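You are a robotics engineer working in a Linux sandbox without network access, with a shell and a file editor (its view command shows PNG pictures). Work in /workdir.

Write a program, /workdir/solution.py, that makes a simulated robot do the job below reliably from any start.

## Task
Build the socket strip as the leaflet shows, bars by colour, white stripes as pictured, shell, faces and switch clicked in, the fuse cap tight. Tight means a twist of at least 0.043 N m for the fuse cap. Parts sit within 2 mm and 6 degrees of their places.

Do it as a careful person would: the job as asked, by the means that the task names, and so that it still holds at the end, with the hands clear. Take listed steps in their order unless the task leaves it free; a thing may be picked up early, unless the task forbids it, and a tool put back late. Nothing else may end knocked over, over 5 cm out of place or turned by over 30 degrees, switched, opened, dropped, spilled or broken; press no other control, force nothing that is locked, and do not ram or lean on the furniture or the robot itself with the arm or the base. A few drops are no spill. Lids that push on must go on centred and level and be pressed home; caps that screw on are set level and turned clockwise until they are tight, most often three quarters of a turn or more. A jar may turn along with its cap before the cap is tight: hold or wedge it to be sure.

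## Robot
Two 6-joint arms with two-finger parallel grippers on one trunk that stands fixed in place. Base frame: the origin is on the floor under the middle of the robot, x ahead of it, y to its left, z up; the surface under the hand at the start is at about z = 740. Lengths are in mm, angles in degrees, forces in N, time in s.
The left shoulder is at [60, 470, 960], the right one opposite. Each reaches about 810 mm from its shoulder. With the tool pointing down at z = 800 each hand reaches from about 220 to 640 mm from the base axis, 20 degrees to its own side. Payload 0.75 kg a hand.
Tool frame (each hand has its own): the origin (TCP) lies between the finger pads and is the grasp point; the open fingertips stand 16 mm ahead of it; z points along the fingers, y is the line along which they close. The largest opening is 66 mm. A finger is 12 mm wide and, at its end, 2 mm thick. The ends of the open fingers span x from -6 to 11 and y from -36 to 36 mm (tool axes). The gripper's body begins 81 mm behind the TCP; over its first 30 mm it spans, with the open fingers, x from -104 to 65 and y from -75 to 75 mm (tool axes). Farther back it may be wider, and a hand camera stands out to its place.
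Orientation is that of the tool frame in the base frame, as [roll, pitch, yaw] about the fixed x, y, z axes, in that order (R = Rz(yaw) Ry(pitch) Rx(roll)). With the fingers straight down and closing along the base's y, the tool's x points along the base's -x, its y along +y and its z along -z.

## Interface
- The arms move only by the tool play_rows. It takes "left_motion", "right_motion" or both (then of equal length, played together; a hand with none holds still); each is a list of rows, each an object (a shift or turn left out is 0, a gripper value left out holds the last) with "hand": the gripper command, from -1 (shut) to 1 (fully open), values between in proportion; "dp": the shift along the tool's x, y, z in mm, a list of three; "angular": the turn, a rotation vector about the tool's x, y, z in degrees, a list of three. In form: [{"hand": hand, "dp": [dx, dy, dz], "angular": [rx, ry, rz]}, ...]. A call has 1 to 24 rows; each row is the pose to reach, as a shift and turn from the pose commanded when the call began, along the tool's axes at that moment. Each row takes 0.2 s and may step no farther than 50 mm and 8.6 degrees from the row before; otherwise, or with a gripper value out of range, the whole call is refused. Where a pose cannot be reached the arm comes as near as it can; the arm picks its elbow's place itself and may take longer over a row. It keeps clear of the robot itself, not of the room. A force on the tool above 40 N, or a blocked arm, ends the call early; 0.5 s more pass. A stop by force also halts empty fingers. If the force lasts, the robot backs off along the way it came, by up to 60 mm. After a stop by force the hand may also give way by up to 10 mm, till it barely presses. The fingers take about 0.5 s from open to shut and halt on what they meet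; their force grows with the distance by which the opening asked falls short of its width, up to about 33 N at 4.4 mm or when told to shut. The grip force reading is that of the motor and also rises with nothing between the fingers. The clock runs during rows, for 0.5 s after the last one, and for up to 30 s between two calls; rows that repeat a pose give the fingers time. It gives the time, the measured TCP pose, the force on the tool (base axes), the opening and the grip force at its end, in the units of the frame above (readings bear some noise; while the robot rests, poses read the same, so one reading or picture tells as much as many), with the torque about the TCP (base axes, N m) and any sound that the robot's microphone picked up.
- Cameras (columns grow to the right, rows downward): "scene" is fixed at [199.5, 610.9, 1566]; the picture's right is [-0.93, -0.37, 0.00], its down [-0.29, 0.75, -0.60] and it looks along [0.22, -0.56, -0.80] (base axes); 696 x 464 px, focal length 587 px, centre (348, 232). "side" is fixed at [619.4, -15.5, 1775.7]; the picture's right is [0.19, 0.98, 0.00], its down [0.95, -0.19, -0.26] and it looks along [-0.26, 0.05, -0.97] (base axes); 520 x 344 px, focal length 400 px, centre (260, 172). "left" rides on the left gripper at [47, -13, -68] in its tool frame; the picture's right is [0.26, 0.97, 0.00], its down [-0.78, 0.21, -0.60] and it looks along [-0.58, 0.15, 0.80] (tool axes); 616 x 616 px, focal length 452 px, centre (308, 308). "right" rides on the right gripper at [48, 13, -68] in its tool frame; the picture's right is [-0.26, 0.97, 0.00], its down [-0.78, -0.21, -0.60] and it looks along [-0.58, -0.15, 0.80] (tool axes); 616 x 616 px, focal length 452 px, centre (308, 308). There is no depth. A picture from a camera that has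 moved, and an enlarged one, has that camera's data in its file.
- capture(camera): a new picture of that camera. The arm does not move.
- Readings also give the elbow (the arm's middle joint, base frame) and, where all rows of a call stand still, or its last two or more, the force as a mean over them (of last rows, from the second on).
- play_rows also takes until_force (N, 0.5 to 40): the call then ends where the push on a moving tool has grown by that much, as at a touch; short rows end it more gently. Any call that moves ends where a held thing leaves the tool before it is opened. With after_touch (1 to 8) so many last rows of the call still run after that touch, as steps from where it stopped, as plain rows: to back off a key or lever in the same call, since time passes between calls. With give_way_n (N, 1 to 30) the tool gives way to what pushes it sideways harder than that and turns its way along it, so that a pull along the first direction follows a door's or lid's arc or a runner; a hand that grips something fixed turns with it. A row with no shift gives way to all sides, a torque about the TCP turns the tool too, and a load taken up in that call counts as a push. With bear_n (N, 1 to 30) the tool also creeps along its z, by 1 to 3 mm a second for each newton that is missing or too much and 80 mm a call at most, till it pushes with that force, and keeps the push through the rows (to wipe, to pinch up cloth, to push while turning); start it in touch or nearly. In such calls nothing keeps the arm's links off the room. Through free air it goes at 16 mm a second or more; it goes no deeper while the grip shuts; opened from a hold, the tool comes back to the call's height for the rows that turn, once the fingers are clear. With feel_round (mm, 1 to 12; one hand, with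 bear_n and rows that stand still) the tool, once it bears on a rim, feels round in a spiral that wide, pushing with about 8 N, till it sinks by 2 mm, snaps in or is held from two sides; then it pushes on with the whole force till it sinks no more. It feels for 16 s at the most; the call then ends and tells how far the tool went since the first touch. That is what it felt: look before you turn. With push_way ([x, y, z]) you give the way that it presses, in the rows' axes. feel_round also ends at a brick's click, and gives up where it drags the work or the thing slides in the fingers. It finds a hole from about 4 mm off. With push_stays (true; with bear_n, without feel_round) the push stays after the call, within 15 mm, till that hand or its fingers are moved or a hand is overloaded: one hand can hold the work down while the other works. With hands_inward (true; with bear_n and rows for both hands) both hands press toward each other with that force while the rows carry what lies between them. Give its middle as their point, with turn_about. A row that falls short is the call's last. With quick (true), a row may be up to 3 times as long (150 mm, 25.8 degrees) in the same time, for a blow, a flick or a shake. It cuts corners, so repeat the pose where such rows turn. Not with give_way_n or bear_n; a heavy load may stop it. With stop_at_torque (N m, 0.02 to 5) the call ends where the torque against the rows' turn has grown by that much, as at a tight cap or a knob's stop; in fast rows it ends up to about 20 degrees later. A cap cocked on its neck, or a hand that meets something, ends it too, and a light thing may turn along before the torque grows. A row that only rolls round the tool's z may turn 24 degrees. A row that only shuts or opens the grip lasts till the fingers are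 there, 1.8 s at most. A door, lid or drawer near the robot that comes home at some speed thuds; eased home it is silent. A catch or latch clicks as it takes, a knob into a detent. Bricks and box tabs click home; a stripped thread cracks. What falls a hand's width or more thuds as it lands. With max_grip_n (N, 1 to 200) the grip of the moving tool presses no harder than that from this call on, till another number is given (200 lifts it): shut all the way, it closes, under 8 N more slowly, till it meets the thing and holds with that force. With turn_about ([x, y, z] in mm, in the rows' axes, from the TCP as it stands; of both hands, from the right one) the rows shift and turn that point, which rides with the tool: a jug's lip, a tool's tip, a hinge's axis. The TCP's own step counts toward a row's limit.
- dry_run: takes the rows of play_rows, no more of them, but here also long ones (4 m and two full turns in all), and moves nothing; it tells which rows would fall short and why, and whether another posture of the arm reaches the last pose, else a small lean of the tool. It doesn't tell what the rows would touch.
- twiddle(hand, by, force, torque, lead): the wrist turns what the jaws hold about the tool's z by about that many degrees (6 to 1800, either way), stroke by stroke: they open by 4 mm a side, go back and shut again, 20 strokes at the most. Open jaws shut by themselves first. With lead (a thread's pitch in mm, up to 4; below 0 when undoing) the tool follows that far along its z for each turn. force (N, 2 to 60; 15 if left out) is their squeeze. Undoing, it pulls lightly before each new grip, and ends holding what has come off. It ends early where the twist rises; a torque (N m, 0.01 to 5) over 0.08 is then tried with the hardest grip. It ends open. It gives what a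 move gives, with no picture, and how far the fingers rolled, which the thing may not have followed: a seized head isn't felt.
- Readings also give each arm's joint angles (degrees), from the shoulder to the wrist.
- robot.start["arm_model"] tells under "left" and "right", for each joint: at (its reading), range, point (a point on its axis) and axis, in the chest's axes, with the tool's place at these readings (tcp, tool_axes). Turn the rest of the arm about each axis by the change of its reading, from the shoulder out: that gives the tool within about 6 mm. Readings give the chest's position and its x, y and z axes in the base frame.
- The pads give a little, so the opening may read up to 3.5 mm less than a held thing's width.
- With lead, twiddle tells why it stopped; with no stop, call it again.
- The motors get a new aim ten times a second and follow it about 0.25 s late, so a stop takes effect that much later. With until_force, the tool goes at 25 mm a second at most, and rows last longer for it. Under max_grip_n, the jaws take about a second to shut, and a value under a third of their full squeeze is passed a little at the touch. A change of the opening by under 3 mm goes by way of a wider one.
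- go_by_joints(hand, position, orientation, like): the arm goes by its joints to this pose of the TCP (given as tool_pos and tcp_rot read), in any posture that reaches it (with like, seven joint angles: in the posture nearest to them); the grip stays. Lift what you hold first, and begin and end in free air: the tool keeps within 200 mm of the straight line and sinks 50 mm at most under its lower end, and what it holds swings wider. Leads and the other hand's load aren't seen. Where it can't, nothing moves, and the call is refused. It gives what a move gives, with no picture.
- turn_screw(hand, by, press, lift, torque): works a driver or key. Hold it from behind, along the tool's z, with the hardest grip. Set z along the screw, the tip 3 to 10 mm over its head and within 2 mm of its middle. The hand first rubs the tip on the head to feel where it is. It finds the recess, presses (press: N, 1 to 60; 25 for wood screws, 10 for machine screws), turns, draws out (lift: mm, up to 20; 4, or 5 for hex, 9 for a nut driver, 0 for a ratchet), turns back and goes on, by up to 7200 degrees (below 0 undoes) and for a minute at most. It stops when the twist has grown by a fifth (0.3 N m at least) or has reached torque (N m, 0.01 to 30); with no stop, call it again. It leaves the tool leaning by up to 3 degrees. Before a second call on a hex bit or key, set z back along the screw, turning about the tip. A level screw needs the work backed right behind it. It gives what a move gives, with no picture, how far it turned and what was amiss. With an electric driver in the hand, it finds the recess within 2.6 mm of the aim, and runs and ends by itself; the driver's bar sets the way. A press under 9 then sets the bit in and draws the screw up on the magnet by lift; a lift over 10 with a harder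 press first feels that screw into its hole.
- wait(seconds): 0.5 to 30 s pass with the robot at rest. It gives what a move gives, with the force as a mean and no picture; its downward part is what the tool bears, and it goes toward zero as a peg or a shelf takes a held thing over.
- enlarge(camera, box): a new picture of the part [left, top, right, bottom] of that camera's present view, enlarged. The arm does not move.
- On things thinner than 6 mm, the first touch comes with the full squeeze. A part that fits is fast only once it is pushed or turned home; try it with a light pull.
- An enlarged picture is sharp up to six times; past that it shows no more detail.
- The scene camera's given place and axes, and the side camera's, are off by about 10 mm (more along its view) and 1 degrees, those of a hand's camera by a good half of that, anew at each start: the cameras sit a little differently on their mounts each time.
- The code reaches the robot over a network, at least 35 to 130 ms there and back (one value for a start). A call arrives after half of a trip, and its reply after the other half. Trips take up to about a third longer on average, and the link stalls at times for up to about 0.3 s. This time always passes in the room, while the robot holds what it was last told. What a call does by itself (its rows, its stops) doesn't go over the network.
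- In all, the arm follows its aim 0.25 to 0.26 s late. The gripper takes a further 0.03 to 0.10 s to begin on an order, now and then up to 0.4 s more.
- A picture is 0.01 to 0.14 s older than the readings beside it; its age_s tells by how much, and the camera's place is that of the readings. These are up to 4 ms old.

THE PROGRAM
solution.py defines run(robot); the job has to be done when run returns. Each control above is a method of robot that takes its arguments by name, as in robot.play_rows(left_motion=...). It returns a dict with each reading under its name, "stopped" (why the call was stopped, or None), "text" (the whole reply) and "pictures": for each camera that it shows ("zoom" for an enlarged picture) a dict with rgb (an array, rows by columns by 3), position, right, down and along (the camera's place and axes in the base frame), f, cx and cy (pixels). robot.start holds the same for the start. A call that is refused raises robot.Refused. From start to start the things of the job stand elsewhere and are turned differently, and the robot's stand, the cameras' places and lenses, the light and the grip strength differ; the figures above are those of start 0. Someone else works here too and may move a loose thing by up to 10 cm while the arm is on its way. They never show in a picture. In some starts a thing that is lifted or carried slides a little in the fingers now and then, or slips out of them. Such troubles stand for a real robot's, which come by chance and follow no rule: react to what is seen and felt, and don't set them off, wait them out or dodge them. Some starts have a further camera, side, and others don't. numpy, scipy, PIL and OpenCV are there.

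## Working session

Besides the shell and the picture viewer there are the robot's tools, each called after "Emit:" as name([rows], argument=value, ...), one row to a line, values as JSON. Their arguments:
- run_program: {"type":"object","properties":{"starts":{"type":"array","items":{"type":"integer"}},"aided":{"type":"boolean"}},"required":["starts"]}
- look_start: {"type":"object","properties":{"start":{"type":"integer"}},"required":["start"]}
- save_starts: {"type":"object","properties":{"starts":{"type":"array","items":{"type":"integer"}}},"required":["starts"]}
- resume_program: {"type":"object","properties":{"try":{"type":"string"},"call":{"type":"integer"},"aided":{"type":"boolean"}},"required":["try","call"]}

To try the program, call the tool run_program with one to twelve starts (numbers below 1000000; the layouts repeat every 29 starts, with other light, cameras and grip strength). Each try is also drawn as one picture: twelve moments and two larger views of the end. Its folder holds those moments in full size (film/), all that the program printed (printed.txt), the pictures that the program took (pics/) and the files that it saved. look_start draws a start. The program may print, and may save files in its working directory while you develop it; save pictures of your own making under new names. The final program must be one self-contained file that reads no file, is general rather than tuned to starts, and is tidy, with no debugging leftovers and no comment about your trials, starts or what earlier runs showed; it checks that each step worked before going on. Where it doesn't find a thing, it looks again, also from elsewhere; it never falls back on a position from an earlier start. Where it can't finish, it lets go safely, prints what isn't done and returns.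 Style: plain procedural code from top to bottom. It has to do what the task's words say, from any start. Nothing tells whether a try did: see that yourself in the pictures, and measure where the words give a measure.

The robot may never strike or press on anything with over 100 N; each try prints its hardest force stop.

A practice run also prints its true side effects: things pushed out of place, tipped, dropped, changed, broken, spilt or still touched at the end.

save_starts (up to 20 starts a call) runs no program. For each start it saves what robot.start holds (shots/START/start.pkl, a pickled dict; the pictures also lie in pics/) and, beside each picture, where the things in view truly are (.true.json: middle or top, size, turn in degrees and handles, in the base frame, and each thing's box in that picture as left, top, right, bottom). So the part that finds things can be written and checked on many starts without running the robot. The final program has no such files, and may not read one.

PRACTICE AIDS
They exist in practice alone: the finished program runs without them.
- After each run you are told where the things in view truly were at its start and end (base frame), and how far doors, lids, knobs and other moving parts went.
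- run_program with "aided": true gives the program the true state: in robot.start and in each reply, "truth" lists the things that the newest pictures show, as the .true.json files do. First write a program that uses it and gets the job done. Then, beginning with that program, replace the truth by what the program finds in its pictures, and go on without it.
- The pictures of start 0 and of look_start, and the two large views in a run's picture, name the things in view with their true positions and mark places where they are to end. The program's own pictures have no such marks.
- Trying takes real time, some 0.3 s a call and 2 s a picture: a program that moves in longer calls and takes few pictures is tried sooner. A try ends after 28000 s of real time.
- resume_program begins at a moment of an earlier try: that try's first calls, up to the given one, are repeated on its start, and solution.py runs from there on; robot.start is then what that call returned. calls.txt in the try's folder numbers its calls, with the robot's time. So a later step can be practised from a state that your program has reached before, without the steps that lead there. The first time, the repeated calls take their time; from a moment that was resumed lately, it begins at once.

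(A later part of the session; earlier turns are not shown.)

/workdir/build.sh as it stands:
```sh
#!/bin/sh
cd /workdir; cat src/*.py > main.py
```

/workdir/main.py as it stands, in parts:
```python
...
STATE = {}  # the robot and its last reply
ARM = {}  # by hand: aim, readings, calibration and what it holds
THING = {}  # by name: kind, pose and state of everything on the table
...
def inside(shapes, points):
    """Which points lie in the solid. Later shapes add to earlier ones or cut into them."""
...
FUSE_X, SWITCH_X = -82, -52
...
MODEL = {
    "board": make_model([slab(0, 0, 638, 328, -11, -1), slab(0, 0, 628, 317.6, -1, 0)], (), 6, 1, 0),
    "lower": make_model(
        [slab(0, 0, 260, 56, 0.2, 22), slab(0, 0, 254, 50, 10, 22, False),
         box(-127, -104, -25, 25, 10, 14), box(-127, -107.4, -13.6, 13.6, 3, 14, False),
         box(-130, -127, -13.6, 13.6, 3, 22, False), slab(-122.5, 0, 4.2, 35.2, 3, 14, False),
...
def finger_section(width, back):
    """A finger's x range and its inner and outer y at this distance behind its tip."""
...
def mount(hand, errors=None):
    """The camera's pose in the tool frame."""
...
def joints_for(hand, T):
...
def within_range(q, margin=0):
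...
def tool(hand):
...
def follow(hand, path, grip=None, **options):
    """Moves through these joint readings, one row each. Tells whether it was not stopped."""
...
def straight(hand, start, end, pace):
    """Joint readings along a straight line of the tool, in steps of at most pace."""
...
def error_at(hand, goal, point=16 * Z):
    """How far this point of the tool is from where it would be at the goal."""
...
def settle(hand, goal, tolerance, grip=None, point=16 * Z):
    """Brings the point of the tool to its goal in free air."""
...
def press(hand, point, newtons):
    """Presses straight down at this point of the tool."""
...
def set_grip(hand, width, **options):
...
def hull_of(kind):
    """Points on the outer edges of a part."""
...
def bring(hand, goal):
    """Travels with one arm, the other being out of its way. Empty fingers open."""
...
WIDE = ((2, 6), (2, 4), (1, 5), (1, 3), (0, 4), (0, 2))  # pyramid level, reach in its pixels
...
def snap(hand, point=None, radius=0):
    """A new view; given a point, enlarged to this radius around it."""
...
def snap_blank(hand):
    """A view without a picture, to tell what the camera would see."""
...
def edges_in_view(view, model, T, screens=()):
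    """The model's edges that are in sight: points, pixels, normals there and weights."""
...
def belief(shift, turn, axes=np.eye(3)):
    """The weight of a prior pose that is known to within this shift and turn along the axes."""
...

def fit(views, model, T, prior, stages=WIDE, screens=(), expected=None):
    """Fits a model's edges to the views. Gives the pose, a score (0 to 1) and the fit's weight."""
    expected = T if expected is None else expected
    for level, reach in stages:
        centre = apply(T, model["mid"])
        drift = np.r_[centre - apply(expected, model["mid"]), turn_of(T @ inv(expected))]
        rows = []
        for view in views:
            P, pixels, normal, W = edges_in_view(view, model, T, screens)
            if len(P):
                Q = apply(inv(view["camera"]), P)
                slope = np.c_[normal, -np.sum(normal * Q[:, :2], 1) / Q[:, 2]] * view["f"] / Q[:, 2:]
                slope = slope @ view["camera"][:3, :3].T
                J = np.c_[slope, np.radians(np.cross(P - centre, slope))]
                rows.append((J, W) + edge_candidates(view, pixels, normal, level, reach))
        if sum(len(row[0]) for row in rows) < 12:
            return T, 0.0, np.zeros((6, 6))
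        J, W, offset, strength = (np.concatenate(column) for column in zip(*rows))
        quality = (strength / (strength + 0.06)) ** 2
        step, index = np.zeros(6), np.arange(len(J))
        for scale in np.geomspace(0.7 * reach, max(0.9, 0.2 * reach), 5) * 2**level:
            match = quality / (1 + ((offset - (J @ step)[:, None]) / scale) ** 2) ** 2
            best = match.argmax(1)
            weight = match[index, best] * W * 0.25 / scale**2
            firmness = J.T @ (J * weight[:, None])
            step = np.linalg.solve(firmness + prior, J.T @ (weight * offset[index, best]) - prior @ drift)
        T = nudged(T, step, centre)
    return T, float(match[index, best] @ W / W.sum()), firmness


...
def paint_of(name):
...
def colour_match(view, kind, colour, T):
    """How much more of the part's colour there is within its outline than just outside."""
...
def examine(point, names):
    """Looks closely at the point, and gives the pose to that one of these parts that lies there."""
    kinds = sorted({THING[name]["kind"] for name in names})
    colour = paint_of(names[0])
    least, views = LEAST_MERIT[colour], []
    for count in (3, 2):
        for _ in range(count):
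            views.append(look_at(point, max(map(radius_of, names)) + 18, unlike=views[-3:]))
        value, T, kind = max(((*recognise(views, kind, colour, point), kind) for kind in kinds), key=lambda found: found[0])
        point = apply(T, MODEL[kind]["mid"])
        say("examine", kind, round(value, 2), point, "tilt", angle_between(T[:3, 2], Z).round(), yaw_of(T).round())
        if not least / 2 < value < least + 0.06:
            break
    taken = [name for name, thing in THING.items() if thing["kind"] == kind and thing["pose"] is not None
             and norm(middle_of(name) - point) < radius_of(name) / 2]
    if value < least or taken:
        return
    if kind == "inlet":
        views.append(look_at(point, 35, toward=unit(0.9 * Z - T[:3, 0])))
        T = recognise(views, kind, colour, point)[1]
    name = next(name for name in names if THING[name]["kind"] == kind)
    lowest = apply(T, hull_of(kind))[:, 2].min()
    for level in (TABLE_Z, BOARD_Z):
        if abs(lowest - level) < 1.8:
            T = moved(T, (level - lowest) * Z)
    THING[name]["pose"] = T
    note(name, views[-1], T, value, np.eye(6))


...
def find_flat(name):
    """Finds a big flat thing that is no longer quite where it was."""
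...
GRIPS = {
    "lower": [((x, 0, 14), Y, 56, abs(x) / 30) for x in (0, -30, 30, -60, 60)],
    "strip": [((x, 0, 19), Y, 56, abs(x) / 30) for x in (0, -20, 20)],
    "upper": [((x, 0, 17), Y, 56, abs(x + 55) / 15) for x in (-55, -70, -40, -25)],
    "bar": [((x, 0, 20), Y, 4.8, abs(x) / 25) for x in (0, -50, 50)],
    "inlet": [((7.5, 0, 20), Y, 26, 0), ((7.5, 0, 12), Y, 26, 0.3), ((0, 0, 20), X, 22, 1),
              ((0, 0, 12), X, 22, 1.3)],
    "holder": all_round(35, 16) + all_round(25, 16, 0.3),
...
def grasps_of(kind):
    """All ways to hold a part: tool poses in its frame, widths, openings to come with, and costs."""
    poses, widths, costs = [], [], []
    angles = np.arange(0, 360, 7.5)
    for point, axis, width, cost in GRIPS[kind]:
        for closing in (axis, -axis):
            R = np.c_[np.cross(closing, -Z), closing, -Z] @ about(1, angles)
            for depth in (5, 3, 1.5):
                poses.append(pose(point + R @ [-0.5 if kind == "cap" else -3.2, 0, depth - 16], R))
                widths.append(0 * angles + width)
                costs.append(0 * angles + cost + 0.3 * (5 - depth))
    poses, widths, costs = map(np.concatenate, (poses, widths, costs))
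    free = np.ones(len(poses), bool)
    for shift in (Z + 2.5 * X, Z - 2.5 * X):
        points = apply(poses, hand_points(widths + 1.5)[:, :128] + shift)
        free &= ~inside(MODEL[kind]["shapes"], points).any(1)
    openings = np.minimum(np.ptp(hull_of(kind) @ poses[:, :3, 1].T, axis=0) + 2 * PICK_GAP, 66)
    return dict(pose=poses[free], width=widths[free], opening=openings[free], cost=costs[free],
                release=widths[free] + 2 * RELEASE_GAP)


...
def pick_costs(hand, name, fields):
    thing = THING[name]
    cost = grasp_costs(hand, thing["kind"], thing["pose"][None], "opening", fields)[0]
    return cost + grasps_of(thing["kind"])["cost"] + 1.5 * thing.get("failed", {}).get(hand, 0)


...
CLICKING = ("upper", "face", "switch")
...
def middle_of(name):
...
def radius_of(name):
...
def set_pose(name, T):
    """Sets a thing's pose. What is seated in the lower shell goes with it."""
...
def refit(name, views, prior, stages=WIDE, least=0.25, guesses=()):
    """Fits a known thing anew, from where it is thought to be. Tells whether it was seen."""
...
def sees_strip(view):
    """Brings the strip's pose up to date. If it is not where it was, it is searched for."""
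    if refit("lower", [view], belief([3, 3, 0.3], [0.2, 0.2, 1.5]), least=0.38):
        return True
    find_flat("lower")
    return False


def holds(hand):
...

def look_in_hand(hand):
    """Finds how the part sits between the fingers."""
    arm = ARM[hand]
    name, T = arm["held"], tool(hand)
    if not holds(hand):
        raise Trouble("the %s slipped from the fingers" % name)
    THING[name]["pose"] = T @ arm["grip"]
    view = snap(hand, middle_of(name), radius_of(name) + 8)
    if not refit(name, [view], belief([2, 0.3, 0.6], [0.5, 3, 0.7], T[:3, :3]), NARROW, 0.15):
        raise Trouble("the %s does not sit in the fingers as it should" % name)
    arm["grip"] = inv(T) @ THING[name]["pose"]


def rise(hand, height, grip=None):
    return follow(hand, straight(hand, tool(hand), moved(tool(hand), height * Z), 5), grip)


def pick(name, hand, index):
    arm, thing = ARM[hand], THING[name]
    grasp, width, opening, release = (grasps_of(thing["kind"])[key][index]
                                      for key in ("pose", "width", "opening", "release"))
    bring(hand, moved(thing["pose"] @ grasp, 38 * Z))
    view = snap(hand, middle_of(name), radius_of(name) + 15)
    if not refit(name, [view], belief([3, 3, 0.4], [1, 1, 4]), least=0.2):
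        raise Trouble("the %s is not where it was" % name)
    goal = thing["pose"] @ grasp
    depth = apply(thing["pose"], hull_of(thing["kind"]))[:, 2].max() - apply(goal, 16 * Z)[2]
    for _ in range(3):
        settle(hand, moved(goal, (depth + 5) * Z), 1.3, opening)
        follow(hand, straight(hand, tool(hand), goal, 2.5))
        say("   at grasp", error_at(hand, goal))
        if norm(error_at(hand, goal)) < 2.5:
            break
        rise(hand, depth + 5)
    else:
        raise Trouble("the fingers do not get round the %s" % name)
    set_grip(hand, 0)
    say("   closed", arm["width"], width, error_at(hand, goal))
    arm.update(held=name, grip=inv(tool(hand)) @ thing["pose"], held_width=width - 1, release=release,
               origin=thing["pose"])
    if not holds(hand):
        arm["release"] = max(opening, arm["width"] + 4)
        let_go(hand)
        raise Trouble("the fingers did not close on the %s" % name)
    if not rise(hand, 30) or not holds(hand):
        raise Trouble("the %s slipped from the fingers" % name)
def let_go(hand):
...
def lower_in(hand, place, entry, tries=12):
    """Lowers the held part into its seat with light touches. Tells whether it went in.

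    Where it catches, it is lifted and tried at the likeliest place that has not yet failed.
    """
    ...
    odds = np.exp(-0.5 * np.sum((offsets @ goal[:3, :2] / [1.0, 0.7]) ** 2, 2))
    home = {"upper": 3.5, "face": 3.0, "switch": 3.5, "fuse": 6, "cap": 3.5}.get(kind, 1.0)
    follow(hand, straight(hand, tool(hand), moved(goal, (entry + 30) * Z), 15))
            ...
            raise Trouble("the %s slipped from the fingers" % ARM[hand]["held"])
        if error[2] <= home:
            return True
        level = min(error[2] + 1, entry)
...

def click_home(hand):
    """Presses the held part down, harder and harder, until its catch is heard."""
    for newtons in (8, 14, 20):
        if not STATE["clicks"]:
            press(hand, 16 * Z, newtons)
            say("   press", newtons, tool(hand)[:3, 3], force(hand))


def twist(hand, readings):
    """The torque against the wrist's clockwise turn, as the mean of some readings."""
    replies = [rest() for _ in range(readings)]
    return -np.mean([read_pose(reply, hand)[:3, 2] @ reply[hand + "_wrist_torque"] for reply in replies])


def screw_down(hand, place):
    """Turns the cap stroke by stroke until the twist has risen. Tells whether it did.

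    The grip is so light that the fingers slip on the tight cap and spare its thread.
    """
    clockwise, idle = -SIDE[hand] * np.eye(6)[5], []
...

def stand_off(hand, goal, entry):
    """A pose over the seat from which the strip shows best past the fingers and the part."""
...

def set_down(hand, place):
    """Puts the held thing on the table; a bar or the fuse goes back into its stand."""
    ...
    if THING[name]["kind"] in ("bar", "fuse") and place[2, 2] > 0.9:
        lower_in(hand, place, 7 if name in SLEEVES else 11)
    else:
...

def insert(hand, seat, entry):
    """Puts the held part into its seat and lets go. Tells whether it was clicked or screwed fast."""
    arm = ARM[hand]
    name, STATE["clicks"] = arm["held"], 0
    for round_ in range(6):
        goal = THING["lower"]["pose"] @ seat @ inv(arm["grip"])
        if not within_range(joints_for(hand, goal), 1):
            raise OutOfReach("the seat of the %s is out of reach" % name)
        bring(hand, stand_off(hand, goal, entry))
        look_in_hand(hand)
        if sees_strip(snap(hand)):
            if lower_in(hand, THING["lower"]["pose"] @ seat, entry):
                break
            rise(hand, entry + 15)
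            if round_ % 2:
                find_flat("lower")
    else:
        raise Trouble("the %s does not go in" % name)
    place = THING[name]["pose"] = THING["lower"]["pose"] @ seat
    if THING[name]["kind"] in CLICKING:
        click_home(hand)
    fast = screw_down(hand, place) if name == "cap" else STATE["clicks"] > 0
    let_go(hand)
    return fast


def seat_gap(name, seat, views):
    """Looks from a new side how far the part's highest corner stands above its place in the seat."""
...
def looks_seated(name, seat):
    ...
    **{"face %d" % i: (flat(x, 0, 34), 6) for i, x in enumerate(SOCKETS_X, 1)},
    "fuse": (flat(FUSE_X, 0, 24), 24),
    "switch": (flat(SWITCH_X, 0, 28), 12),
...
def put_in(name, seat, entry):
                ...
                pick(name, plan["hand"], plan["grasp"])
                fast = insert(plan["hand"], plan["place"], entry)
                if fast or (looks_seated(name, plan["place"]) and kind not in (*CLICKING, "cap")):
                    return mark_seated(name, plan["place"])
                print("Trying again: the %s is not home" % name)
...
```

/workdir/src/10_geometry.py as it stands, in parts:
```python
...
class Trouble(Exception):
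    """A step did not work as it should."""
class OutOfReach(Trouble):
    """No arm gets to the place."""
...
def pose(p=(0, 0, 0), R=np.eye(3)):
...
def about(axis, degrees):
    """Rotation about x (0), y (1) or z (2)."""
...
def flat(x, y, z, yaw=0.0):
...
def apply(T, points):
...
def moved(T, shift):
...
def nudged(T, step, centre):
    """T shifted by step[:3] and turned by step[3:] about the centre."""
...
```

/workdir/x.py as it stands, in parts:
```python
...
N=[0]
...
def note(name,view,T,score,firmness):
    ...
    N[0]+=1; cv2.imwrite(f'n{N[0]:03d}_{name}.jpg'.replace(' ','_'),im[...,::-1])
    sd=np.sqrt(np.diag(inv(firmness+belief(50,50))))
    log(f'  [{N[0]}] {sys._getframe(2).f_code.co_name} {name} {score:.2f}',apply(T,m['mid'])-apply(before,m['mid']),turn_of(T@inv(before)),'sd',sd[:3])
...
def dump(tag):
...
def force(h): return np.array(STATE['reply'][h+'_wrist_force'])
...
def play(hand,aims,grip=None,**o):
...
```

View /workdir/v/a.png

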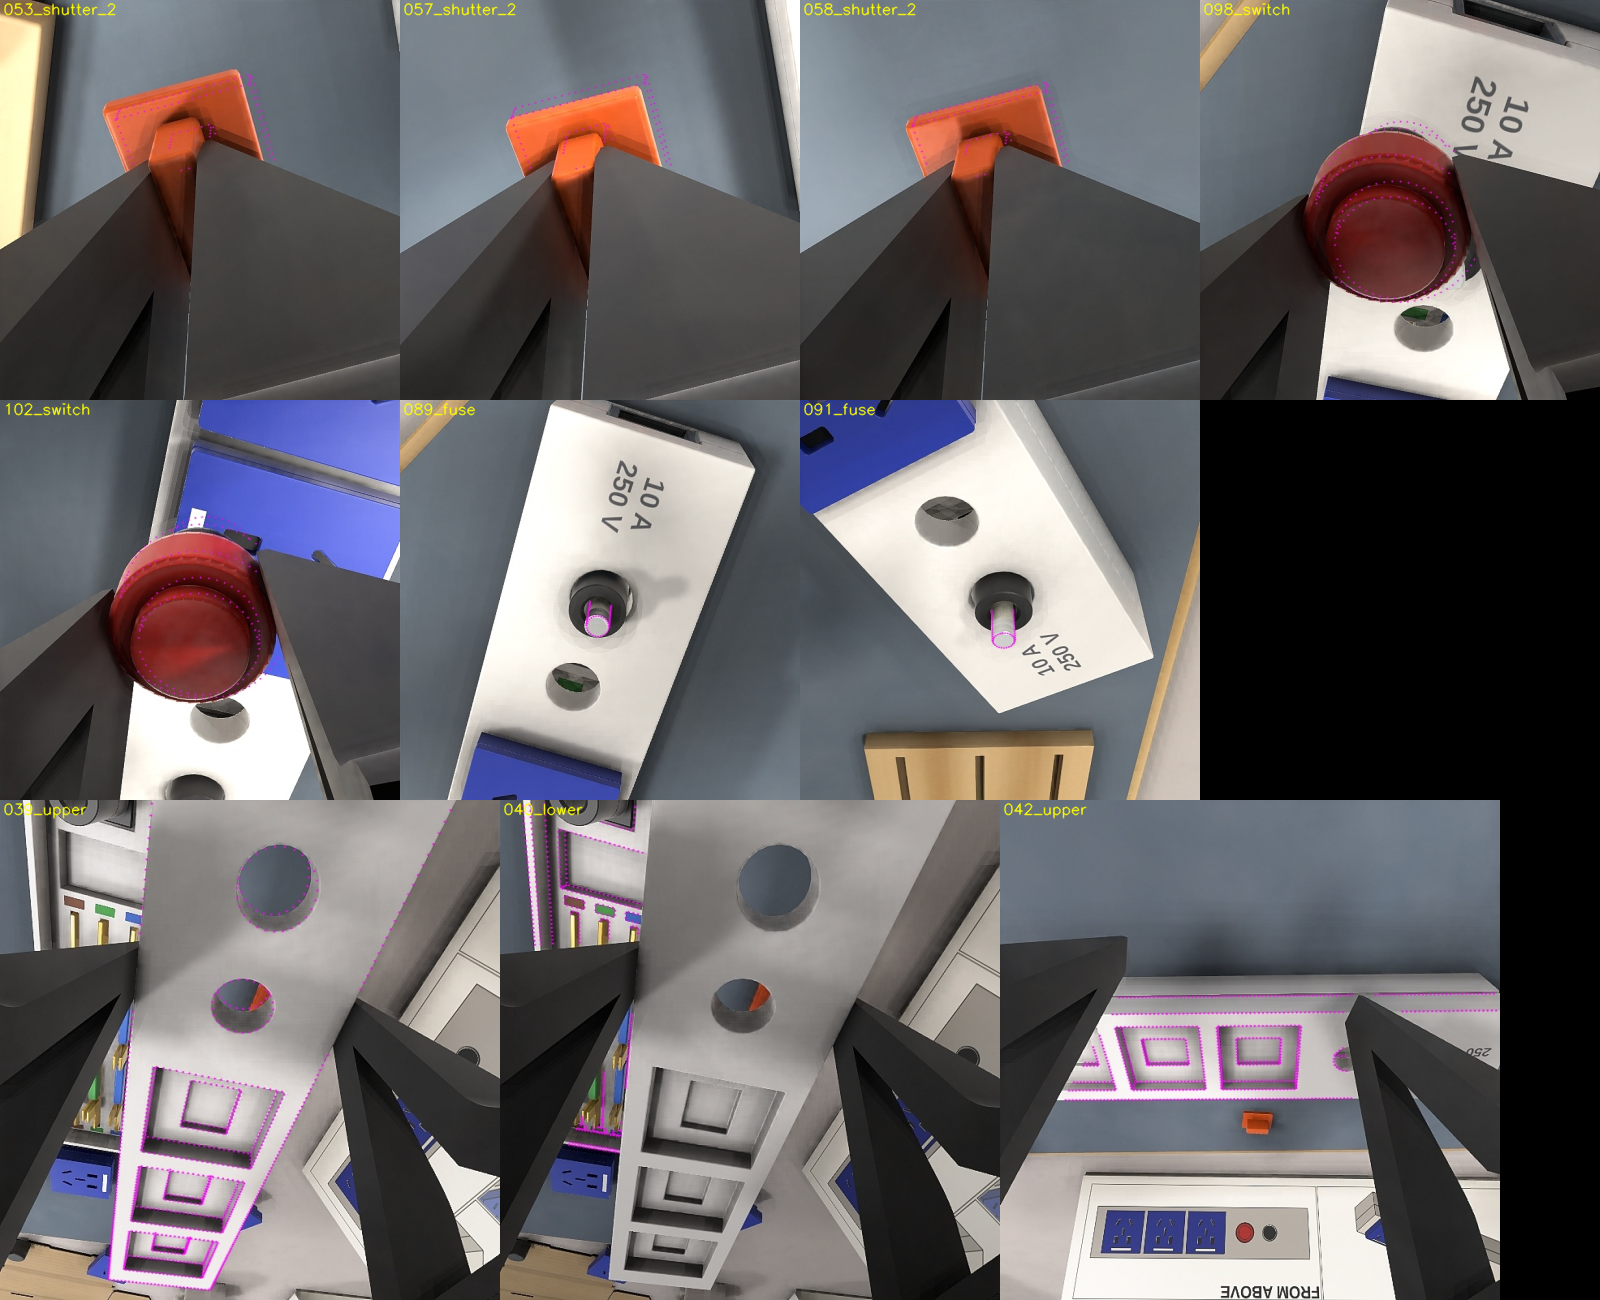

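```bash
cd /workdir; cat > ed.py <<'E'
def sub(f,a,b,n=1):
    s=open(f).read(); assert a in s,(f,a); open(f,'w').write(s.replace(a,b,n))
def cut(f,a,b,new):
    s=open(f).read(); i=s.index(a); j=s.index(b,i) if b else len(s); open(f,'w').write(s[:i]+new+s[j:])
G,M,A,V,S,F,P,H,J=('/workdir/src/'+n+'.py' for n in('10_geometry','20_models','30_arms','40_vision','50_survey','60_finding','70_planning','80_handling','90_job'))
E
python3 - <<'E'
from ed import *
sub(J,'(flat(FUSE_X, 0, 24), 24)','(flat(FUSE_X, 0, 26), 22)')
sub(H,'"fuse": 6, "cap": 3.5}','"fuse": 5, "cap": 3.5}')
# grasps
sub(P,'''"upper": [((x, 0, 17), Y, 56, abs(x + 55) / 15) for x in (-55, -70, -40, -25)],''','''"upper": [((x, 0, 17), Y, 56, abs(x + 20) / 15) for x in (-20, 0, -40, -60, 20)],''')
sub(P,'''[((7.5, 0, 20), Y, 26, 0), ((7.5, 0, 12), Y, 26, 0.3), ((0, 0, 20), X, 22, 1),
              ((0, 0, 12), X, 22, 1.3)]''','''[((8, 0, 20), Y, 26, 0.2), ((8, 0, 12), Y, 26, 0.5), ((0, 0, 20), X, 22, 0),
              ((0, 0, 12), X, 22, 0.3)]''')
cut(P,'    free = np.ones(len(poses), bool)','    openings = np.minimum','''    free = np.ones(len(poses), bool)
    for back in np.arange(-1, 30, 1.5):
        rear, front, inner, _ = finger_section(widths + 1.5, max(back, 0))
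        for side in (-1, 1):
            row = np.linspace(rear - 3, front + 3, 12)[:, None] * X + side * inner[:, None, None] * Y
            free &= ~inside(MODEL[kind]["shapes"], apply(poses, row + (16 - back) * Z)).any(1)
''')
sub(P,'1.5 * thing.get("failed"','2.5 * thing.get("failed"')
# pick
cut(H,'    view = snap(hand, middle_of(name), radius_of(name) + 15)','    set_grip(hand, 0)\n','''    if not refit(name, [close_view(hand, name)], belief([3, 3, 0.4], [1, 1, 4]), least=0.2):
        raise Trouble("the %s is not where it was" % name)
    goal = thing["pose"] @ grasp
    depth = apply(thing["pose"], hull_of(thing["kind"]))[:, 2].max() - apply(goal, 16 * Z)[2]
    for _ in range(5):
        settle(hand, moved(goal, (depth + 5) * Z), 1.5, opening)
        follow(hand, straight(hand, tool(hand), goal, 2.5))
        if error_at(hand, goal)[2] > 1.3:
            follow(hand, straight(hand, tool(hand), moved(goal, -1.2 * Z), 2.5))
        error = error_at(hand, goal) @ goal[:3, :3]
        say("   at grasp", error)
        if abs(error[0]) < 2.5 and abs(error[1]) < 3 and -1.3 < error[2] < 3:
            break
        rise(hand, depth + 5)
    else:
        raise Trouble("the fingers do not get round the %s" % name)
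''')
cut(H,'def look_in_hand','def rise','''def close_view(hand, name):
    return snap(hand, middle_of(name), max(radius_of(name) + 10, 45))


def fit_in_hand(view, name, grip):
    """How well the view shows the part between the fingers, and its pose there. It may have slid."""
    kind, T, found = THING[name]["kind"], view["tool"], []
    prior = belief([2, 0.7, 0.8], [0.7, 3, 0.7], T[:3, :3])
    for x, z, turn in [(0, 0, 0)] + [(x, z, turn) for x, z in ((0, 0), (0, 3), (0, 6), (-3, 2), (3, 2))
                                     for turn in (-12, -6, 0, 6, 12) if z or turn]:
        guess = T @ nudged(grip, np.array([x, 0, z, 0, turn, 0]), 13 * Z)
        U, score, _ = fit([view], MODEL[kind], guess, prior, WIDE[:5])
        value = score + colour_match(view, kind, paint_of(name), U) - 0.06 * bool(found)
        found.append((value, score, U))
        if found[0][1] > 0.6:
            break
    _, score, U = max(found, key=lambda result: result[0])
    say("   in hand", round(found[0][1], 2), round(score, 2), np.argmax([f[0] for f in found]))
    return score, U


def look_in_hand(hand):
    """Finds how the part sits between the fingers."""
    arm = ARM[hand]
    name = arm["held"]
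    if not holds(hand):
        raise Trouble("the %s slipped from the fingers" % name)
    THING[name]["pose"] = tool(hand) @ arm["grip"]
    view = close_view(hand, name)
    score, T = fit_in_hand(view, name, arm["grip"])
    note(name, view, T, score, np.eye(6))
    if score < 0.2:
        raise Trouble("the %s does not sit in the fingers as it should" % name)
    set_pose(name, T)
    arm["grip"] = inv(view["tool"]) @ T


''')
sub(H,'belief([3, 3, 0.3], [0.2, 0.2, 1.5]), least=0.38','belief([2, 2, 0.3], [0.2, 0.2, 0.5]), least=0.38')
cut(H,'def stand_off','def set_down','''def stand_off(hand, seat, entry):
    """A pose near the seat from which the strip shows best past the fingers and the part."""
    arm, strip = ARM[hand], THING["lower"]
    kind, place = THING[arm["held"]]["kind"], strip["pose"] @ seat
    view, options = snap_blank(hand), []
    for shift in [0 * X] + [far * about(2, a)[:, 0] for a in range(0, 360, 30) for far in (50, 100)]:
        T = moved(place @ inv(arm["grip"]), shift + (entry + 50) * Z)
        if within_range(joints_for(hand, T), 2):
            view["camera"] = T @ mount(hand)
            P, _, normal, W = edges_in_view(view, MODEL[strip["kind"]], strip["pose"], [(kind, T @ arm["grip"])])
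            J = pixel_slopes(view, P, normal, place[:3, 3])[:, [0, 1, 5]] / [1, 1, radius_of(arm["held"]) / 57]
            doubt = np.sqrt(np.trace(inv(J.T @ (J * W[:, None]) + 0.01 * np.eye(3))))
            options.append((doubt + norm(shift) / 4000 + 0.3 / np.sqrt(W.sum() + 1), T))
    if not options:
        raise OutOfReach("the seat of the %s is out of reach" % arm["held"])
    return min(options, key=lambda option: option[0])[1]


''')
cut(V,'                Q = apply(inv(view["camera"]), P)\n','                rows.append((J, W)','''                J = pixel_slopes(view, P, normal, centre)
''')
sub(V,'def fit(views','''def pixel_slopes(view, P, normal, centre):
    """How far edges move along their normals as their body shifts, and turns about the centre."""
    Q = apply(inv(view["camera"]), P)
    slope = np.c_[normal, -np.sum(normal * Q[:, :2], 1) / Q[:, 2]] * view["f"] / Q[:, 2:]
    slope = slope @ view["camera"][:3, :3].T
    return np.c_[slope, np.radians(np.cross(P - centre, slope))]


def fit(views''')
cut(H,'def click_home','def twist','''def click_home(hand):
    """Presses the held part down, harder and harder, and tells whether its catch was heard.

    In between it is turned to and fro a little, so that an end that rests on the rim drops in.
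    """
    for newtons in (8, 14, 20):
        if not STATE["clicks"]:
            press(hand, 16 * Z, newtons)
            say("   press", newtons, tool(hand)[:3, 3], force(hand))
        if not STATE["clicks"] and newtons < 20:
            middle, T = ARM[hand]["aim"], tool(hand)
            turns = 1.8 * np.sin(np.radians(np.arange(20, 361, 20)))
            swung = joints_for(hand, pose(T[:3, 3], about(2, turns) @ T[:3, :3])) - ARM[hand]["q"]
            play(hand, middle + swung)
            say("   swung", tool(hand)[:3, 3], force(hand))
    return STATE["clicks"] > 0


''')
cut(H,'def insert','def seat_gap','''def insert(hand, seat, entry):
    """Puts the held part into its seat, clicks it in if it has a catch, and lets go."""
    arm = ARM[hand]
    name, STATE["clicks"] = arm["held"], 0
    for round_ in range(6):
        bring(hand, stand_off(hand, seat, entry))
        look_in_hand(hand)
        if not sees_strip(snap(hand)):
            continue
        place = THING["lower"]["pose"] @ seat
        if not within_range(joints_for(hand, place @ inv(arm["grip"])), 1):
            break
        if lower_in(hand, place, entry) and (THING[name]["kind"] not in CLICKING or click_home(hand)):
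            THING[name]["pose"] = place
            if name == "cap":
                THING[name]["tight"] = screw_down(hand, place)
            return let_go(hand)
        rise(hand, entry + 15)
        if round_ % 2:
            find_flat("lower")
    raise Trouble("the %s does not go in" % name)


''')
sub(H,'        if error[2] <= home:\n','        if error[2] <= home or STATE["clicks"]:\n')
sub(H,'{"upper": 3.5,','{"upper": 5,')
sub(H,'''        lower_in(hand, place, 7 if''','''        STATE["clicks"] = 0
        lower_in(hand, place, 7 if''')
sub(J,'''                fast = insert(plan["hand"], plan["place"], entry)
                if fast or (looks_seated(name, plan["place"]) and kind not in (*CLICKING, "cap")):
''','''                insert(plan["hand"], plan["place"], entry)
                if kind in CLICKING or (THING[name]["tight"] if kind == "cap" else looks_seated(name, plan["place"])):
''')
sub(F,'''if thing["kind"] == kind and thing["pose"] is not None
             and norm''','''if thing["kind"] == kind != "bar" and thing["pose"] is not None
             and norm''')
sub('x.py',"    sd=np.sqrt","""    if sys._getframe(1).f_code.co_name=='look_in_hand':
        h=view['hand']; pickle.dump(dict(name=name,kind=th['kind'],T=T,before=before,jpg=cv2.imencode('.jpg',view['rgb'],[1,95])[1],view={k:view[k] for k in('hand','f','width','centre','q')},arm={k:ARM[h][k] for k in('errors','given_mount','white')}),open(f'h{N[0]:03d}.pkl','wb'))
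    sd=np.sqrt""")
E
./build.sh; export OPENBLAS_NUM_THREADS=1; python3 - <<'E'
from d import *
import time
for k in GRIPS:
    t=time.time(); g=grasps_of(k); print(k,len(g['pose']),round(time.time()-t,1),end='; ')
E
```

```text
lower 1440 0.2; strip 864 0.1; upper 1440 0.2; bar 864 0.1; inlet 842 0.1; holder 5452 0.8; shutter 692 0.1; face 576 0.0; fuse 3456 0.2; switch 3816 0.8; cap 6912 0.6; 
```

Emit:
run_program(starts=[52,3,11,15])

```text
start 52: the program ran to its end; ended at 1191 s after 494 calls; force stops 0; side effects: none; picture: runs/032_start52/film.png
truly, at the start (base frame, mm): lower shell middle [509.0, 70.0, 762.0], turned -90.0 degrees; brown contact bar middle [359.0, 287.0, 764.0], turned -90.0 degrees; green contact bar middle [394.0, 287.0, 764.0], turned -90.0 degrees; blue contact bar middle [429.0, 287.0, 764.0], turned -90.0 degrees; power inlet middle [627.0, 154.0, 763.0], turned -42.0 degrees; fuse holder middle [298.0, 312.0, 762.0], turned 53.0 degrees; ceramic fuse middle [357.0, -100.0, 769.0], turned -90.0 degrees; safety shutter middle [627.0, -98.0, 757.0], turned 140.0 degrees; safety shutter middle [354.0, 60.0, 757.0], turned 135.0 degrees; safety shutter middle [361.0, -203.0, 757.0], turned 143.0 degrees; upper shell middle [414.0, 70.0, 762.0], turned -90.0 degrees; switch button middle [299.0, -272.0, 752.0], turned 151.0 degrees; fuse cap middle [300.0, -225.0, 747.0], turned -100.0 degrees; socket face middle [496.0, -100.0, 758.0], turned -2.0 degrees; socket face middle [505.0, -187.0, 758.0], turned -4.0 degrees; socket face middle [584.0, -152.0, 758.0], turned -90.0 degrees
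truly, at the end (base frame, mm): lower shell middle [509.0, 70.0, 762.0], turned -90.0 degrees; brown contact bar middle [359.0, 287.0, 764.0], turned -90.0 degrees; green contact bar middle [394.0, 287.0, 764.0], turned -90.0 degrees; blue contact bar middle [429.0, 287.0, 764.0], turned -90.0 degrees; power inlet middle [627.0, 154.0, 763.0], turned -42.0 degrees; fuse holder middle [298.0, 312.0, 762.0], turned 53.0 degrees; safety shutter middle [627.0, -98.0, 757.0], turned 140.0 degrees; safety shutter middle [354.0, 60.0, 757.0], turned 135.0 degrees; safety shutter middle [361.0, -203.0, 757.0], turned 143.0 degrees; upper shell middle [414.0, 70.0, 762.0], turned -90.0 degrees; switch button middle [299.0, -272.0, 752.0], turned 151.0 degrees; fuse cap middle [300.0, -225.0, 747.0], turned -100.0 degrees; socket face middle [496.0, -100.0, 758.0], turned -2.0 degrees; socket face middle [505.0, -187.0, 758.0], turned -4.0 degrees; socket face middle [584.0, -152.0, 758.0], turned -90.0 degrees; card tray left front ear middle [350.0, -400.0, 741.0], turned to 0.0 degrees (shut 90.0, open 0.0)
truly, parts that move: card tray left inner wall turns from 90 (shut) to 0 (open) degrees: 0 at the start, 0 to 0 on the way, 0 at the end; card tray left front ear turns from 90 (shut) to 0 (open) degrees: 0 at the start, 0 to 0 on the way, 0 at the end
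Stopped: not found: inlet
Not done: brown bar, green bar, blue bar, inlet, holder, upper, shutter 1, shutter 2, shutter 3, face 1, face 2, face 3, fuse, switch, cap

start 3: the program ran to its end; ended at 1647 s after 879 calls; force stops 0; side effects: none; picture: runs/032_start3/film.png
truly, at the start (base frame, mm): lower shell middle [459.0, 120.0, 762.0], turned -90.0 degrees; brown contact bar middle [309.0, 337.0, 764.0], turned -90.0 degrees; green contact bar middle [344.0, 337.0, 764.0], turned -90.0 degrees; blue contact bar middle [379.0, 337.0, 764.0], turned -90.0 degrees; power inlet middle [528.0, 363.0, 763.0], turned 36.0 degrees; fuse holder middle [468.0, 360.0, 773.0], turned -23.0 degrees; ceramic fuse middle [307.0, -50.0, 769.0], turned -90.0 degrees; safety shutter middle [510.0, -88.0, 757.0], turned -143.0 degrees; safety shutter middle [549.0, 127.0, 757.0], turned -95.0 degrees; safety shutter middle [397.0, -62.0, 757.0], turned 165.0 degrees; upper shell middle [364.0, 120.0, 762.0], turned -90.0 degrees; switch button middle [556.0, -187.0, 763.0], turned -170.0 degrees; fuse cap middle [379.0, -236.0, 750.0], turned -180.0 degrees; socket face middle [449.0, -60.0, 758.0], turned -90.0 degrees; socket face middle [482.0, -242.0, 749.0], turned -23.0 degrees; socket face middle [575.0, -88.0, 758.0], turned 51.0 degrees
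truly, at the end (base frame, mm): lower shell middle [366.0, 94.0, 762.0], turned -90.0 degrees; brown contact bar middle [352.0, 48.0, 765.0], turned 90.0 degrees; green contact bar middle [366.0, 49.0, 765.0], turned 90.0 degrees; blue contact bar middle [380.0, 49.0, 765.0], turned 90.0 degrees; power inlet middle [365.0, 213.0, 766.0], turned -90.0 degrees; fuse holder middle [366.0, 176.0, 776.0], turned 177.0 degrees; ceramic fuse middle [365.0, 175.0, 793.0], turned -64.0 degrees; safety shutter middle [366.0, 48.0, 788.0], turned -90.0 degrees; safety shutter middle [365.0, 98.0, 788.0], turned 90.0 degrees; upper shell middle [366.0, 94.0, 780.0], turned -90.0 degrees; switch button middle [366.0, 146.0, 792.0], turned -157.0 degrees; fuse cap middle [366.0, 176.0, 807.0], turned -178.0 degrees; socket face middle [366.0, 99.0, 793.0], turned -90.0 degrees; socket face middle [366.0, 49.0, 793.0], turned -90.0 degrees; socket face middle [366.0, -1.0, 793.0], turned -90.0 degrees; card tray front wall middle [281.0, -467.0, 741.0], turned to -0.0 degrees (shut 90.0, open 0.0)
truly, parts that move: card tray front wall turns from 90 (shut) to 0 (open) degrees: -0 at the start, -0 to -0 on the way, -0 at the end
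Trying again: the lower is not to be seen
Trying again: the lower is not to be seen
Trying again: the switch does not go in
Trying again: the switch does not go in
Trying again: the switch does not go in
Trying again: the switch does not go in
The socket strip is built.

start 11: the program ran to its end; ended at 439 s after 194 calls; force stops 0; side effects: none; picture: runs/032_start11/film.png
truly, at the start (base frame, mm): lower shell middle [509.0, 70.0, 762.0], turned -90.0 degrees; brown contact bar middle [359.0, 287.0, 764.0], turned -90.0 degrees; green contact bar middle [394.0, 287.0, 764.0], turned -90.0 degrees; blue contact bar middle [429.0, 287.0, 764.0], turned -90.0 degrees; power inlet middle [605.0, 80.0, 763.0], turned -20.0 degrees; fuse holder middle [591.0, 267.0, 773.0], turned 58.0 degrees; ceramic fuse middle [357.0, -100.0, 769.0], turned -90.0 degrees; safety shutter middle [306.0, -17.0, 752.0], turned 149.0 degrees; safety shutter middle [594.0, -214.0, 757.0], turned -78.0 degrees; safety shutter middle [567.0, -2.0, 757.0], turned -40.0 degrees; upper shell middle [414.0, 70.0, 762.0], turned -90.0 degrees; switch button middle [551.0, -190.0, 763.0], turned -48.0 degrees; fuse cap middle [382.0, -270.0, 747.0], turned -37.0 degrees; socket face middle [480.0, -110.0, 758.0], turned -120.0 degrees; socket face middle [521.0, -307.0, 749.0], turned 41.0 degrees; socket face middle [650.0, -164.0, 755.0], turned 38.0 degrees
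truly, at the end (base frame, mm): lower shell middle [507.0, 227.0, 762.0], turned -90.0 degrees; brown contact bar middle [494.0, 181.0, 765.0], turned 90.0 degrees; green contact bar middle [508.0, 181.0, 765.0], turned -90.0 degrees; blue contact bar middle [522.0, 182.0, 765.0], turned 90.0 degrees; power inlet middle [605.0, 80.0, 763.0], turned -20.0 degrees; fuse holder middle [591.0, 267.0, 773.0], turned 58.0 degrees; safety shutter middle [306.0, -17.0, 752.0], turned 149.0 degrees; safety shutter middle [594.0, -214.0, 757.0], turned -78.0 degrees; safety shutter middle [567.0, -2.0, 757.0], turned -40.0 degrees; upper shell middle [414.0, 70.0, 762.0], turned -90.0 degrees; switch button middle [551.0, -190.0, 763.0], turned -48.0 degrees; fuse cap middle [382.0, -270.0, 747.0], turned -37.0 degrees; socket face middle [480.0, -110.0, 758.0], turned -120.0 degrees; socket face middle [521.0, -307.0, 749.0], turned 41.0 degrees; socket face middle [650.0, -164.0, 755.0], turned 38.0 degrees; card tray left front ear middle [371.0, -443.0, 741.0], turned to -0.0 degrees (shut 90.0, open 0.0)
truly, parts that move: card tray left front ear turns from 90 (shut) to 0 (open) degrees: -0 at the start, -0 to -0 on the way, -0 at the end
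Stopped: the inlet could not be put in
Not done: inlet, holder, upper, shutter 1, shutter 2, shutter 3, face 1, face 2, face 3, fuse, switch, cap

start 15: the program ran to its end; ended at 492 s after 222 calls; force stops 0; side effects: none; picture: runs/032_start15/film.png
truly, at the start (base frame, mm): lower shell middle [509.0, -30.0, 762.0], turned -90.0 degrees; brown contact bar middle [359.0, 187.0, 764.0], turned -90.0 degrees; green contact bar middle [394.0, 187.0, 764.0], turned -90.0 degrees; blue contact bar middle [429.0, 187.0, 764.0], turned -90.0 degrees; power inlet middle [584.0, 175.0, 763.0], turned 148.0 degrees; fuse holder middle [637.0, -63.0, 773.0], turned -97.0 degrees; ceramic fuse middle [357.0, -200.0, 769.0], turned -90.0 degrees; safety shutter middle [630.0, 35.0, 757.0], turned 137.0 degrees; safety shutter middle [662.0, -154.0, 746.0], turned -129.0 degrees; safety shutter middle [583.0, -143.0, 757.0], turned -72.0 degrees; upper shell middle [414.0, -30.0, 762.0], turned -90.0 degrees; switch button middle [293.0, -248.0, 752.0], turned 102.0 degrees; fuse cap middle [291.0, -345.0, 747.0], turned 115.0 degrees; socket face middle [445.0, -210.0, 758.0], turned -13.0 degrees; socket face middle [535.0, -376.0, 752.0], turned -150.0 degrees; socket face middle [613.0, -303.0, 758.0], turned -66.0 degrees
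truly, at the end (base frame, mm): lower shell middle [501.0, 133.0, 762.0], turned -90.0 degrees; brown contact bar middle [487.0, 88.0, 765.0], turned 90.0 degrees; green contact bar middle [501.0, 88.0, 765.0], turned -90.0 degrees; blue contact bar middle [515.0, 88.0, 765.0], turned -90.0 degrees; power inlet middle [501.0, 252.0, 766.0], turned -90.0 degrees; fuse holder middle [637.0, -63.0, 773.0], turned -97.0 degrees; ceramic fuse middle [357.0, -200.0, 769.0], turned -90.0 degrees; safety shutter middle [630.0, 35.0, 757.0], turned 137.0 degrees; safety shutter middle [662.0, -154.0, 746.0], turned -129.0 degrees; safety shutter middle [583.0, -143.0, 757.0], turned -73.0 degrees; upper shell middle [414.0, -30.0, 762.0], turned -90.0 degrees; switch button middle [293.0, -248.0, 752.0], turned 102.0 degrees; fuse cap middle [291.0, -345.0, 747.0], turned 115.0 degrees; socket face middle [445.0, -210.0, 758.0], turned -14.0 degrees; socket face middle [537.0, -377.0, 752.0], turned -148.0 degrees; socket face middle [613.0, -303.0, 758.0], turned -67.0 degrees
Stopped: the holder could not be put in
Not done: holder, upper, shutter 1, shutter 2, shutter 3, face 1, face 2, face 3, fuse, switch, cap
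```

```bash
cd /workdir; grep "examine \(inlet\|cap\|holder\)" runs/032_start52/log.txt | cut -c1-100 | head -14; echo ---; tail -22 runs/032_start11/log.txt | cut -c1-120 | head -6; echo ---; tail -22 runs/032_start15/log.txt | cut -c1-120 | head -5;  echo ---; grep -B6 "Trying again" runs/032_start3/log.txt | cut -c1-130 | head -34; grep -h '\*' runs/032_*/log.txt | sort | uniq -c | cut -c1-200
```

```text
examine cap 0.04 [624.2 145.  757.9] tilt 90.0 48.0
examine cap -0.03 [526.8 377.4 748.5] tilt 90.0 179.0
examine cap 0.08 [300.6 307.9 747.3] tilt 90.0 142.0
examine holder 0.08 [299.7 310.3 766.1] tilt 0.0 53.0
examine cap 0.04 [633.1 147.6 752.8] tilt 90.0 -58.0
examine cap 0.23 [ 296.5 -230.7  747. ] tilt 0.0 60.0
examine inlet 0.08 [630.3 146.6 765.3] tilt 0.0 -41.0
examine inlet -0.0 [629.4 147.8 765.3] tilt 0.0 -36.0
examine holder -0.08 [510.6 376.9 763.4] tilt 19.0 170.0
examine holder -0.0 [379.8 176.  753.4] tilt 90.0 -1.0
examine holder -0.02 [624.6 399.2 762.2] tilt 90.0 -91.0
examine holder 0.04 [302.2 307.  764.4] tilt 0.0 53.0
examine holder 0.12 [302.6 307.4 766.4] tilt 0.0 53.0
examine holder 0.09 [302.5 307.3 764.8] tilt 0.0 53.0
---
   gap [86. 86. 39. 37.] 0.2
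dump blue bar t 418.0
inlet direct left inf t 418.0
strip plan 0.0008708171337689575
inlet direct left inf t 418.0
strip plan 0.0008708171337689575
---
   gap [69. 53. 40. 33.] -0.4
dump inlet t 471.8
holder direct left inf t 471.8
strip plan 1.405033536111663e-05
holder direct left inf t 471.8
---
   peck [ 0.8 -0.2 -0. ] [ 0.5 -0.9  5. ] [0.1 2.  5.6]
   peck [-0.2  0.4  0. ] [-0.3  1.7  7. ] [-2.1  0.9  8. ]
   peck [-0.2  0.2  0. ] [-1.2 -0.2  4.9] [-0.6  2.4  6.4]
  [64] insert lower 0.28 [ 0.2  0.  -0. ] [ 0.  -0.   0.2] sd [1. 1. 1.]
  [65] insert lower 0.17 [ 5.3 33.3 -7.5] [-0.  -0.   0.2] sd [1. 1. 1.]
  [66] insert lower 0.41 [-0.7  0.9  1.7] [0.2 0.  0.2] sd [1. 1. 1.]
Trying again: the lower is not to be seen
--
   press 14 [369.5  99.6 807.3] [ 1.   0.  21.2]
   swung [369.4 100.1 807.3] [-1.7 -1.7 18.6]
   press 20 [369.4  99.8 807.4] [-0.1 -1.3 26.5]
  [74] insert lower 0.15 [-51.6 -92.8   5.1] [-0.  0. -0.] sd [1. 1. 1.]
  [75] insert lower 0.20 [69.6 -1.9 -4.3] [ 0.2 -0.2 44.4] sd [1. 1. 1.]
  [76] insert lower 0.14 [-49.7  86.8  23.6] [ 0.1 -0.  -0.4] sd [1. 1. 1.]
Trying again: the lower is not to be seen
--
  [95] pick switch 0.45 [-0.5 -0.9 -0.3] [-0.1 -0.4  0. ] sd [0.2 0.1 0.2]
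   at grasp [1.1 1.2 0.5]
   closed 20.6 22.0 [ 0.2  0.9 -0.5]
   in hand 0.29 0.4 16
  [96] insert switch 0.40 [ 2.2  4.3 -0.9] [ 3.6 -2.2  0. ] sd [1. 1. 1.]
  [97] sees_strip lower 0.62 [0.4 1.3 0.1] [ 0.  -0.1 -0.1] sd [0.4 0.6 0.7]
Trying again: the switch does not go in
--
  [100] pick switch 0.26 [-0.6 -0.9 -0.3] [-0.4 -0.2 -0. ] sd [0.3 0.4 0.6]
   at grasp [ 0.  -0.2  0.1]
   closed 20.2 22.0 [0.6 0.5 0.1]
   in hand 0.3 0.38 6
  [101] insert switch 0.38 [ 1.5  3.2 -1.9] [ 2.9 -1.9  0. ] sd [1. 1. 1.]
  [102] sees_strip lower 0.62 [ 0.1 -0.2  0. ] [-0.  -0.1 -0. ] sd [0.4 0.6 0.7]
Trying again: the switch does not go in
--
  [105] pick switch 0.27 [-0.5 -0.5 -0.2] [-0.4 -0.4 -0. ] sd [0.3 0.3 0.6]
   at grasp [ 0.5 -0.3 -0. ]
      5       * heard: snap
      1       * left hand out of reach, approached as far as the arm can: row 1 (row 1: the arm would meet the robot's body; short by 1.0 mm and 6.0 degrees)
      2       * left hand out of reach, approached as far as the arm can: row 1 (row 1: the arm would meet the robot's body; short by 5.0 mm and 7.0 degrees)
      1       * left hand out of reach, approached as far as the arm can: row 1 (row 1: the arm would meet the robot's body; short by 9.0 mm and 4.0 degrees)
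      1       * left hand out of reach, approached as far as the arm can: row 10 (row 10: the arm would meet the robot's body; short by 4.0 mm and 6.0 degrees)
      1       * left hand out of reach, approached as far as the arm can: row 10 (row 10: the arm would meet the robot's body; short by 7.0 mm and 6.0 degrees)
      1       * left hand out of reach, approached as far as the arm can: row 15 (row 15: the arm would meet the robot's body; short by 19.0 mm and 5.0 degrees)
      1       * left hand out of reach, approached as far as the arm can: row 16 (row 16: the arm would meet the robot's body; short by 5.0 mm and 9.0 degrees)
      1       * left hand out of reach, approached as far as the arm can: row 2 (row 2: the arm would meet the robot's body; short by 7.0 mm and 4.0 degrees)
      1       * left hand out of reach, approached as far as the arm can: row 3 (row 3: the arm would meet the robot's body; short by 8.0 mm and 2.0 degrees)
      1       * left hand out of reach, approached as far as the arm can: row 4 (row 4: the arm would meet the robot's body; short by 5.0 mm and 2.0 degrees)
      1       * left hand out of reach, approached as far as the arm can: row 4 (row 4: the arm would meet the robot's body; short by 5.0 mm and 8.0 degrees)
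```

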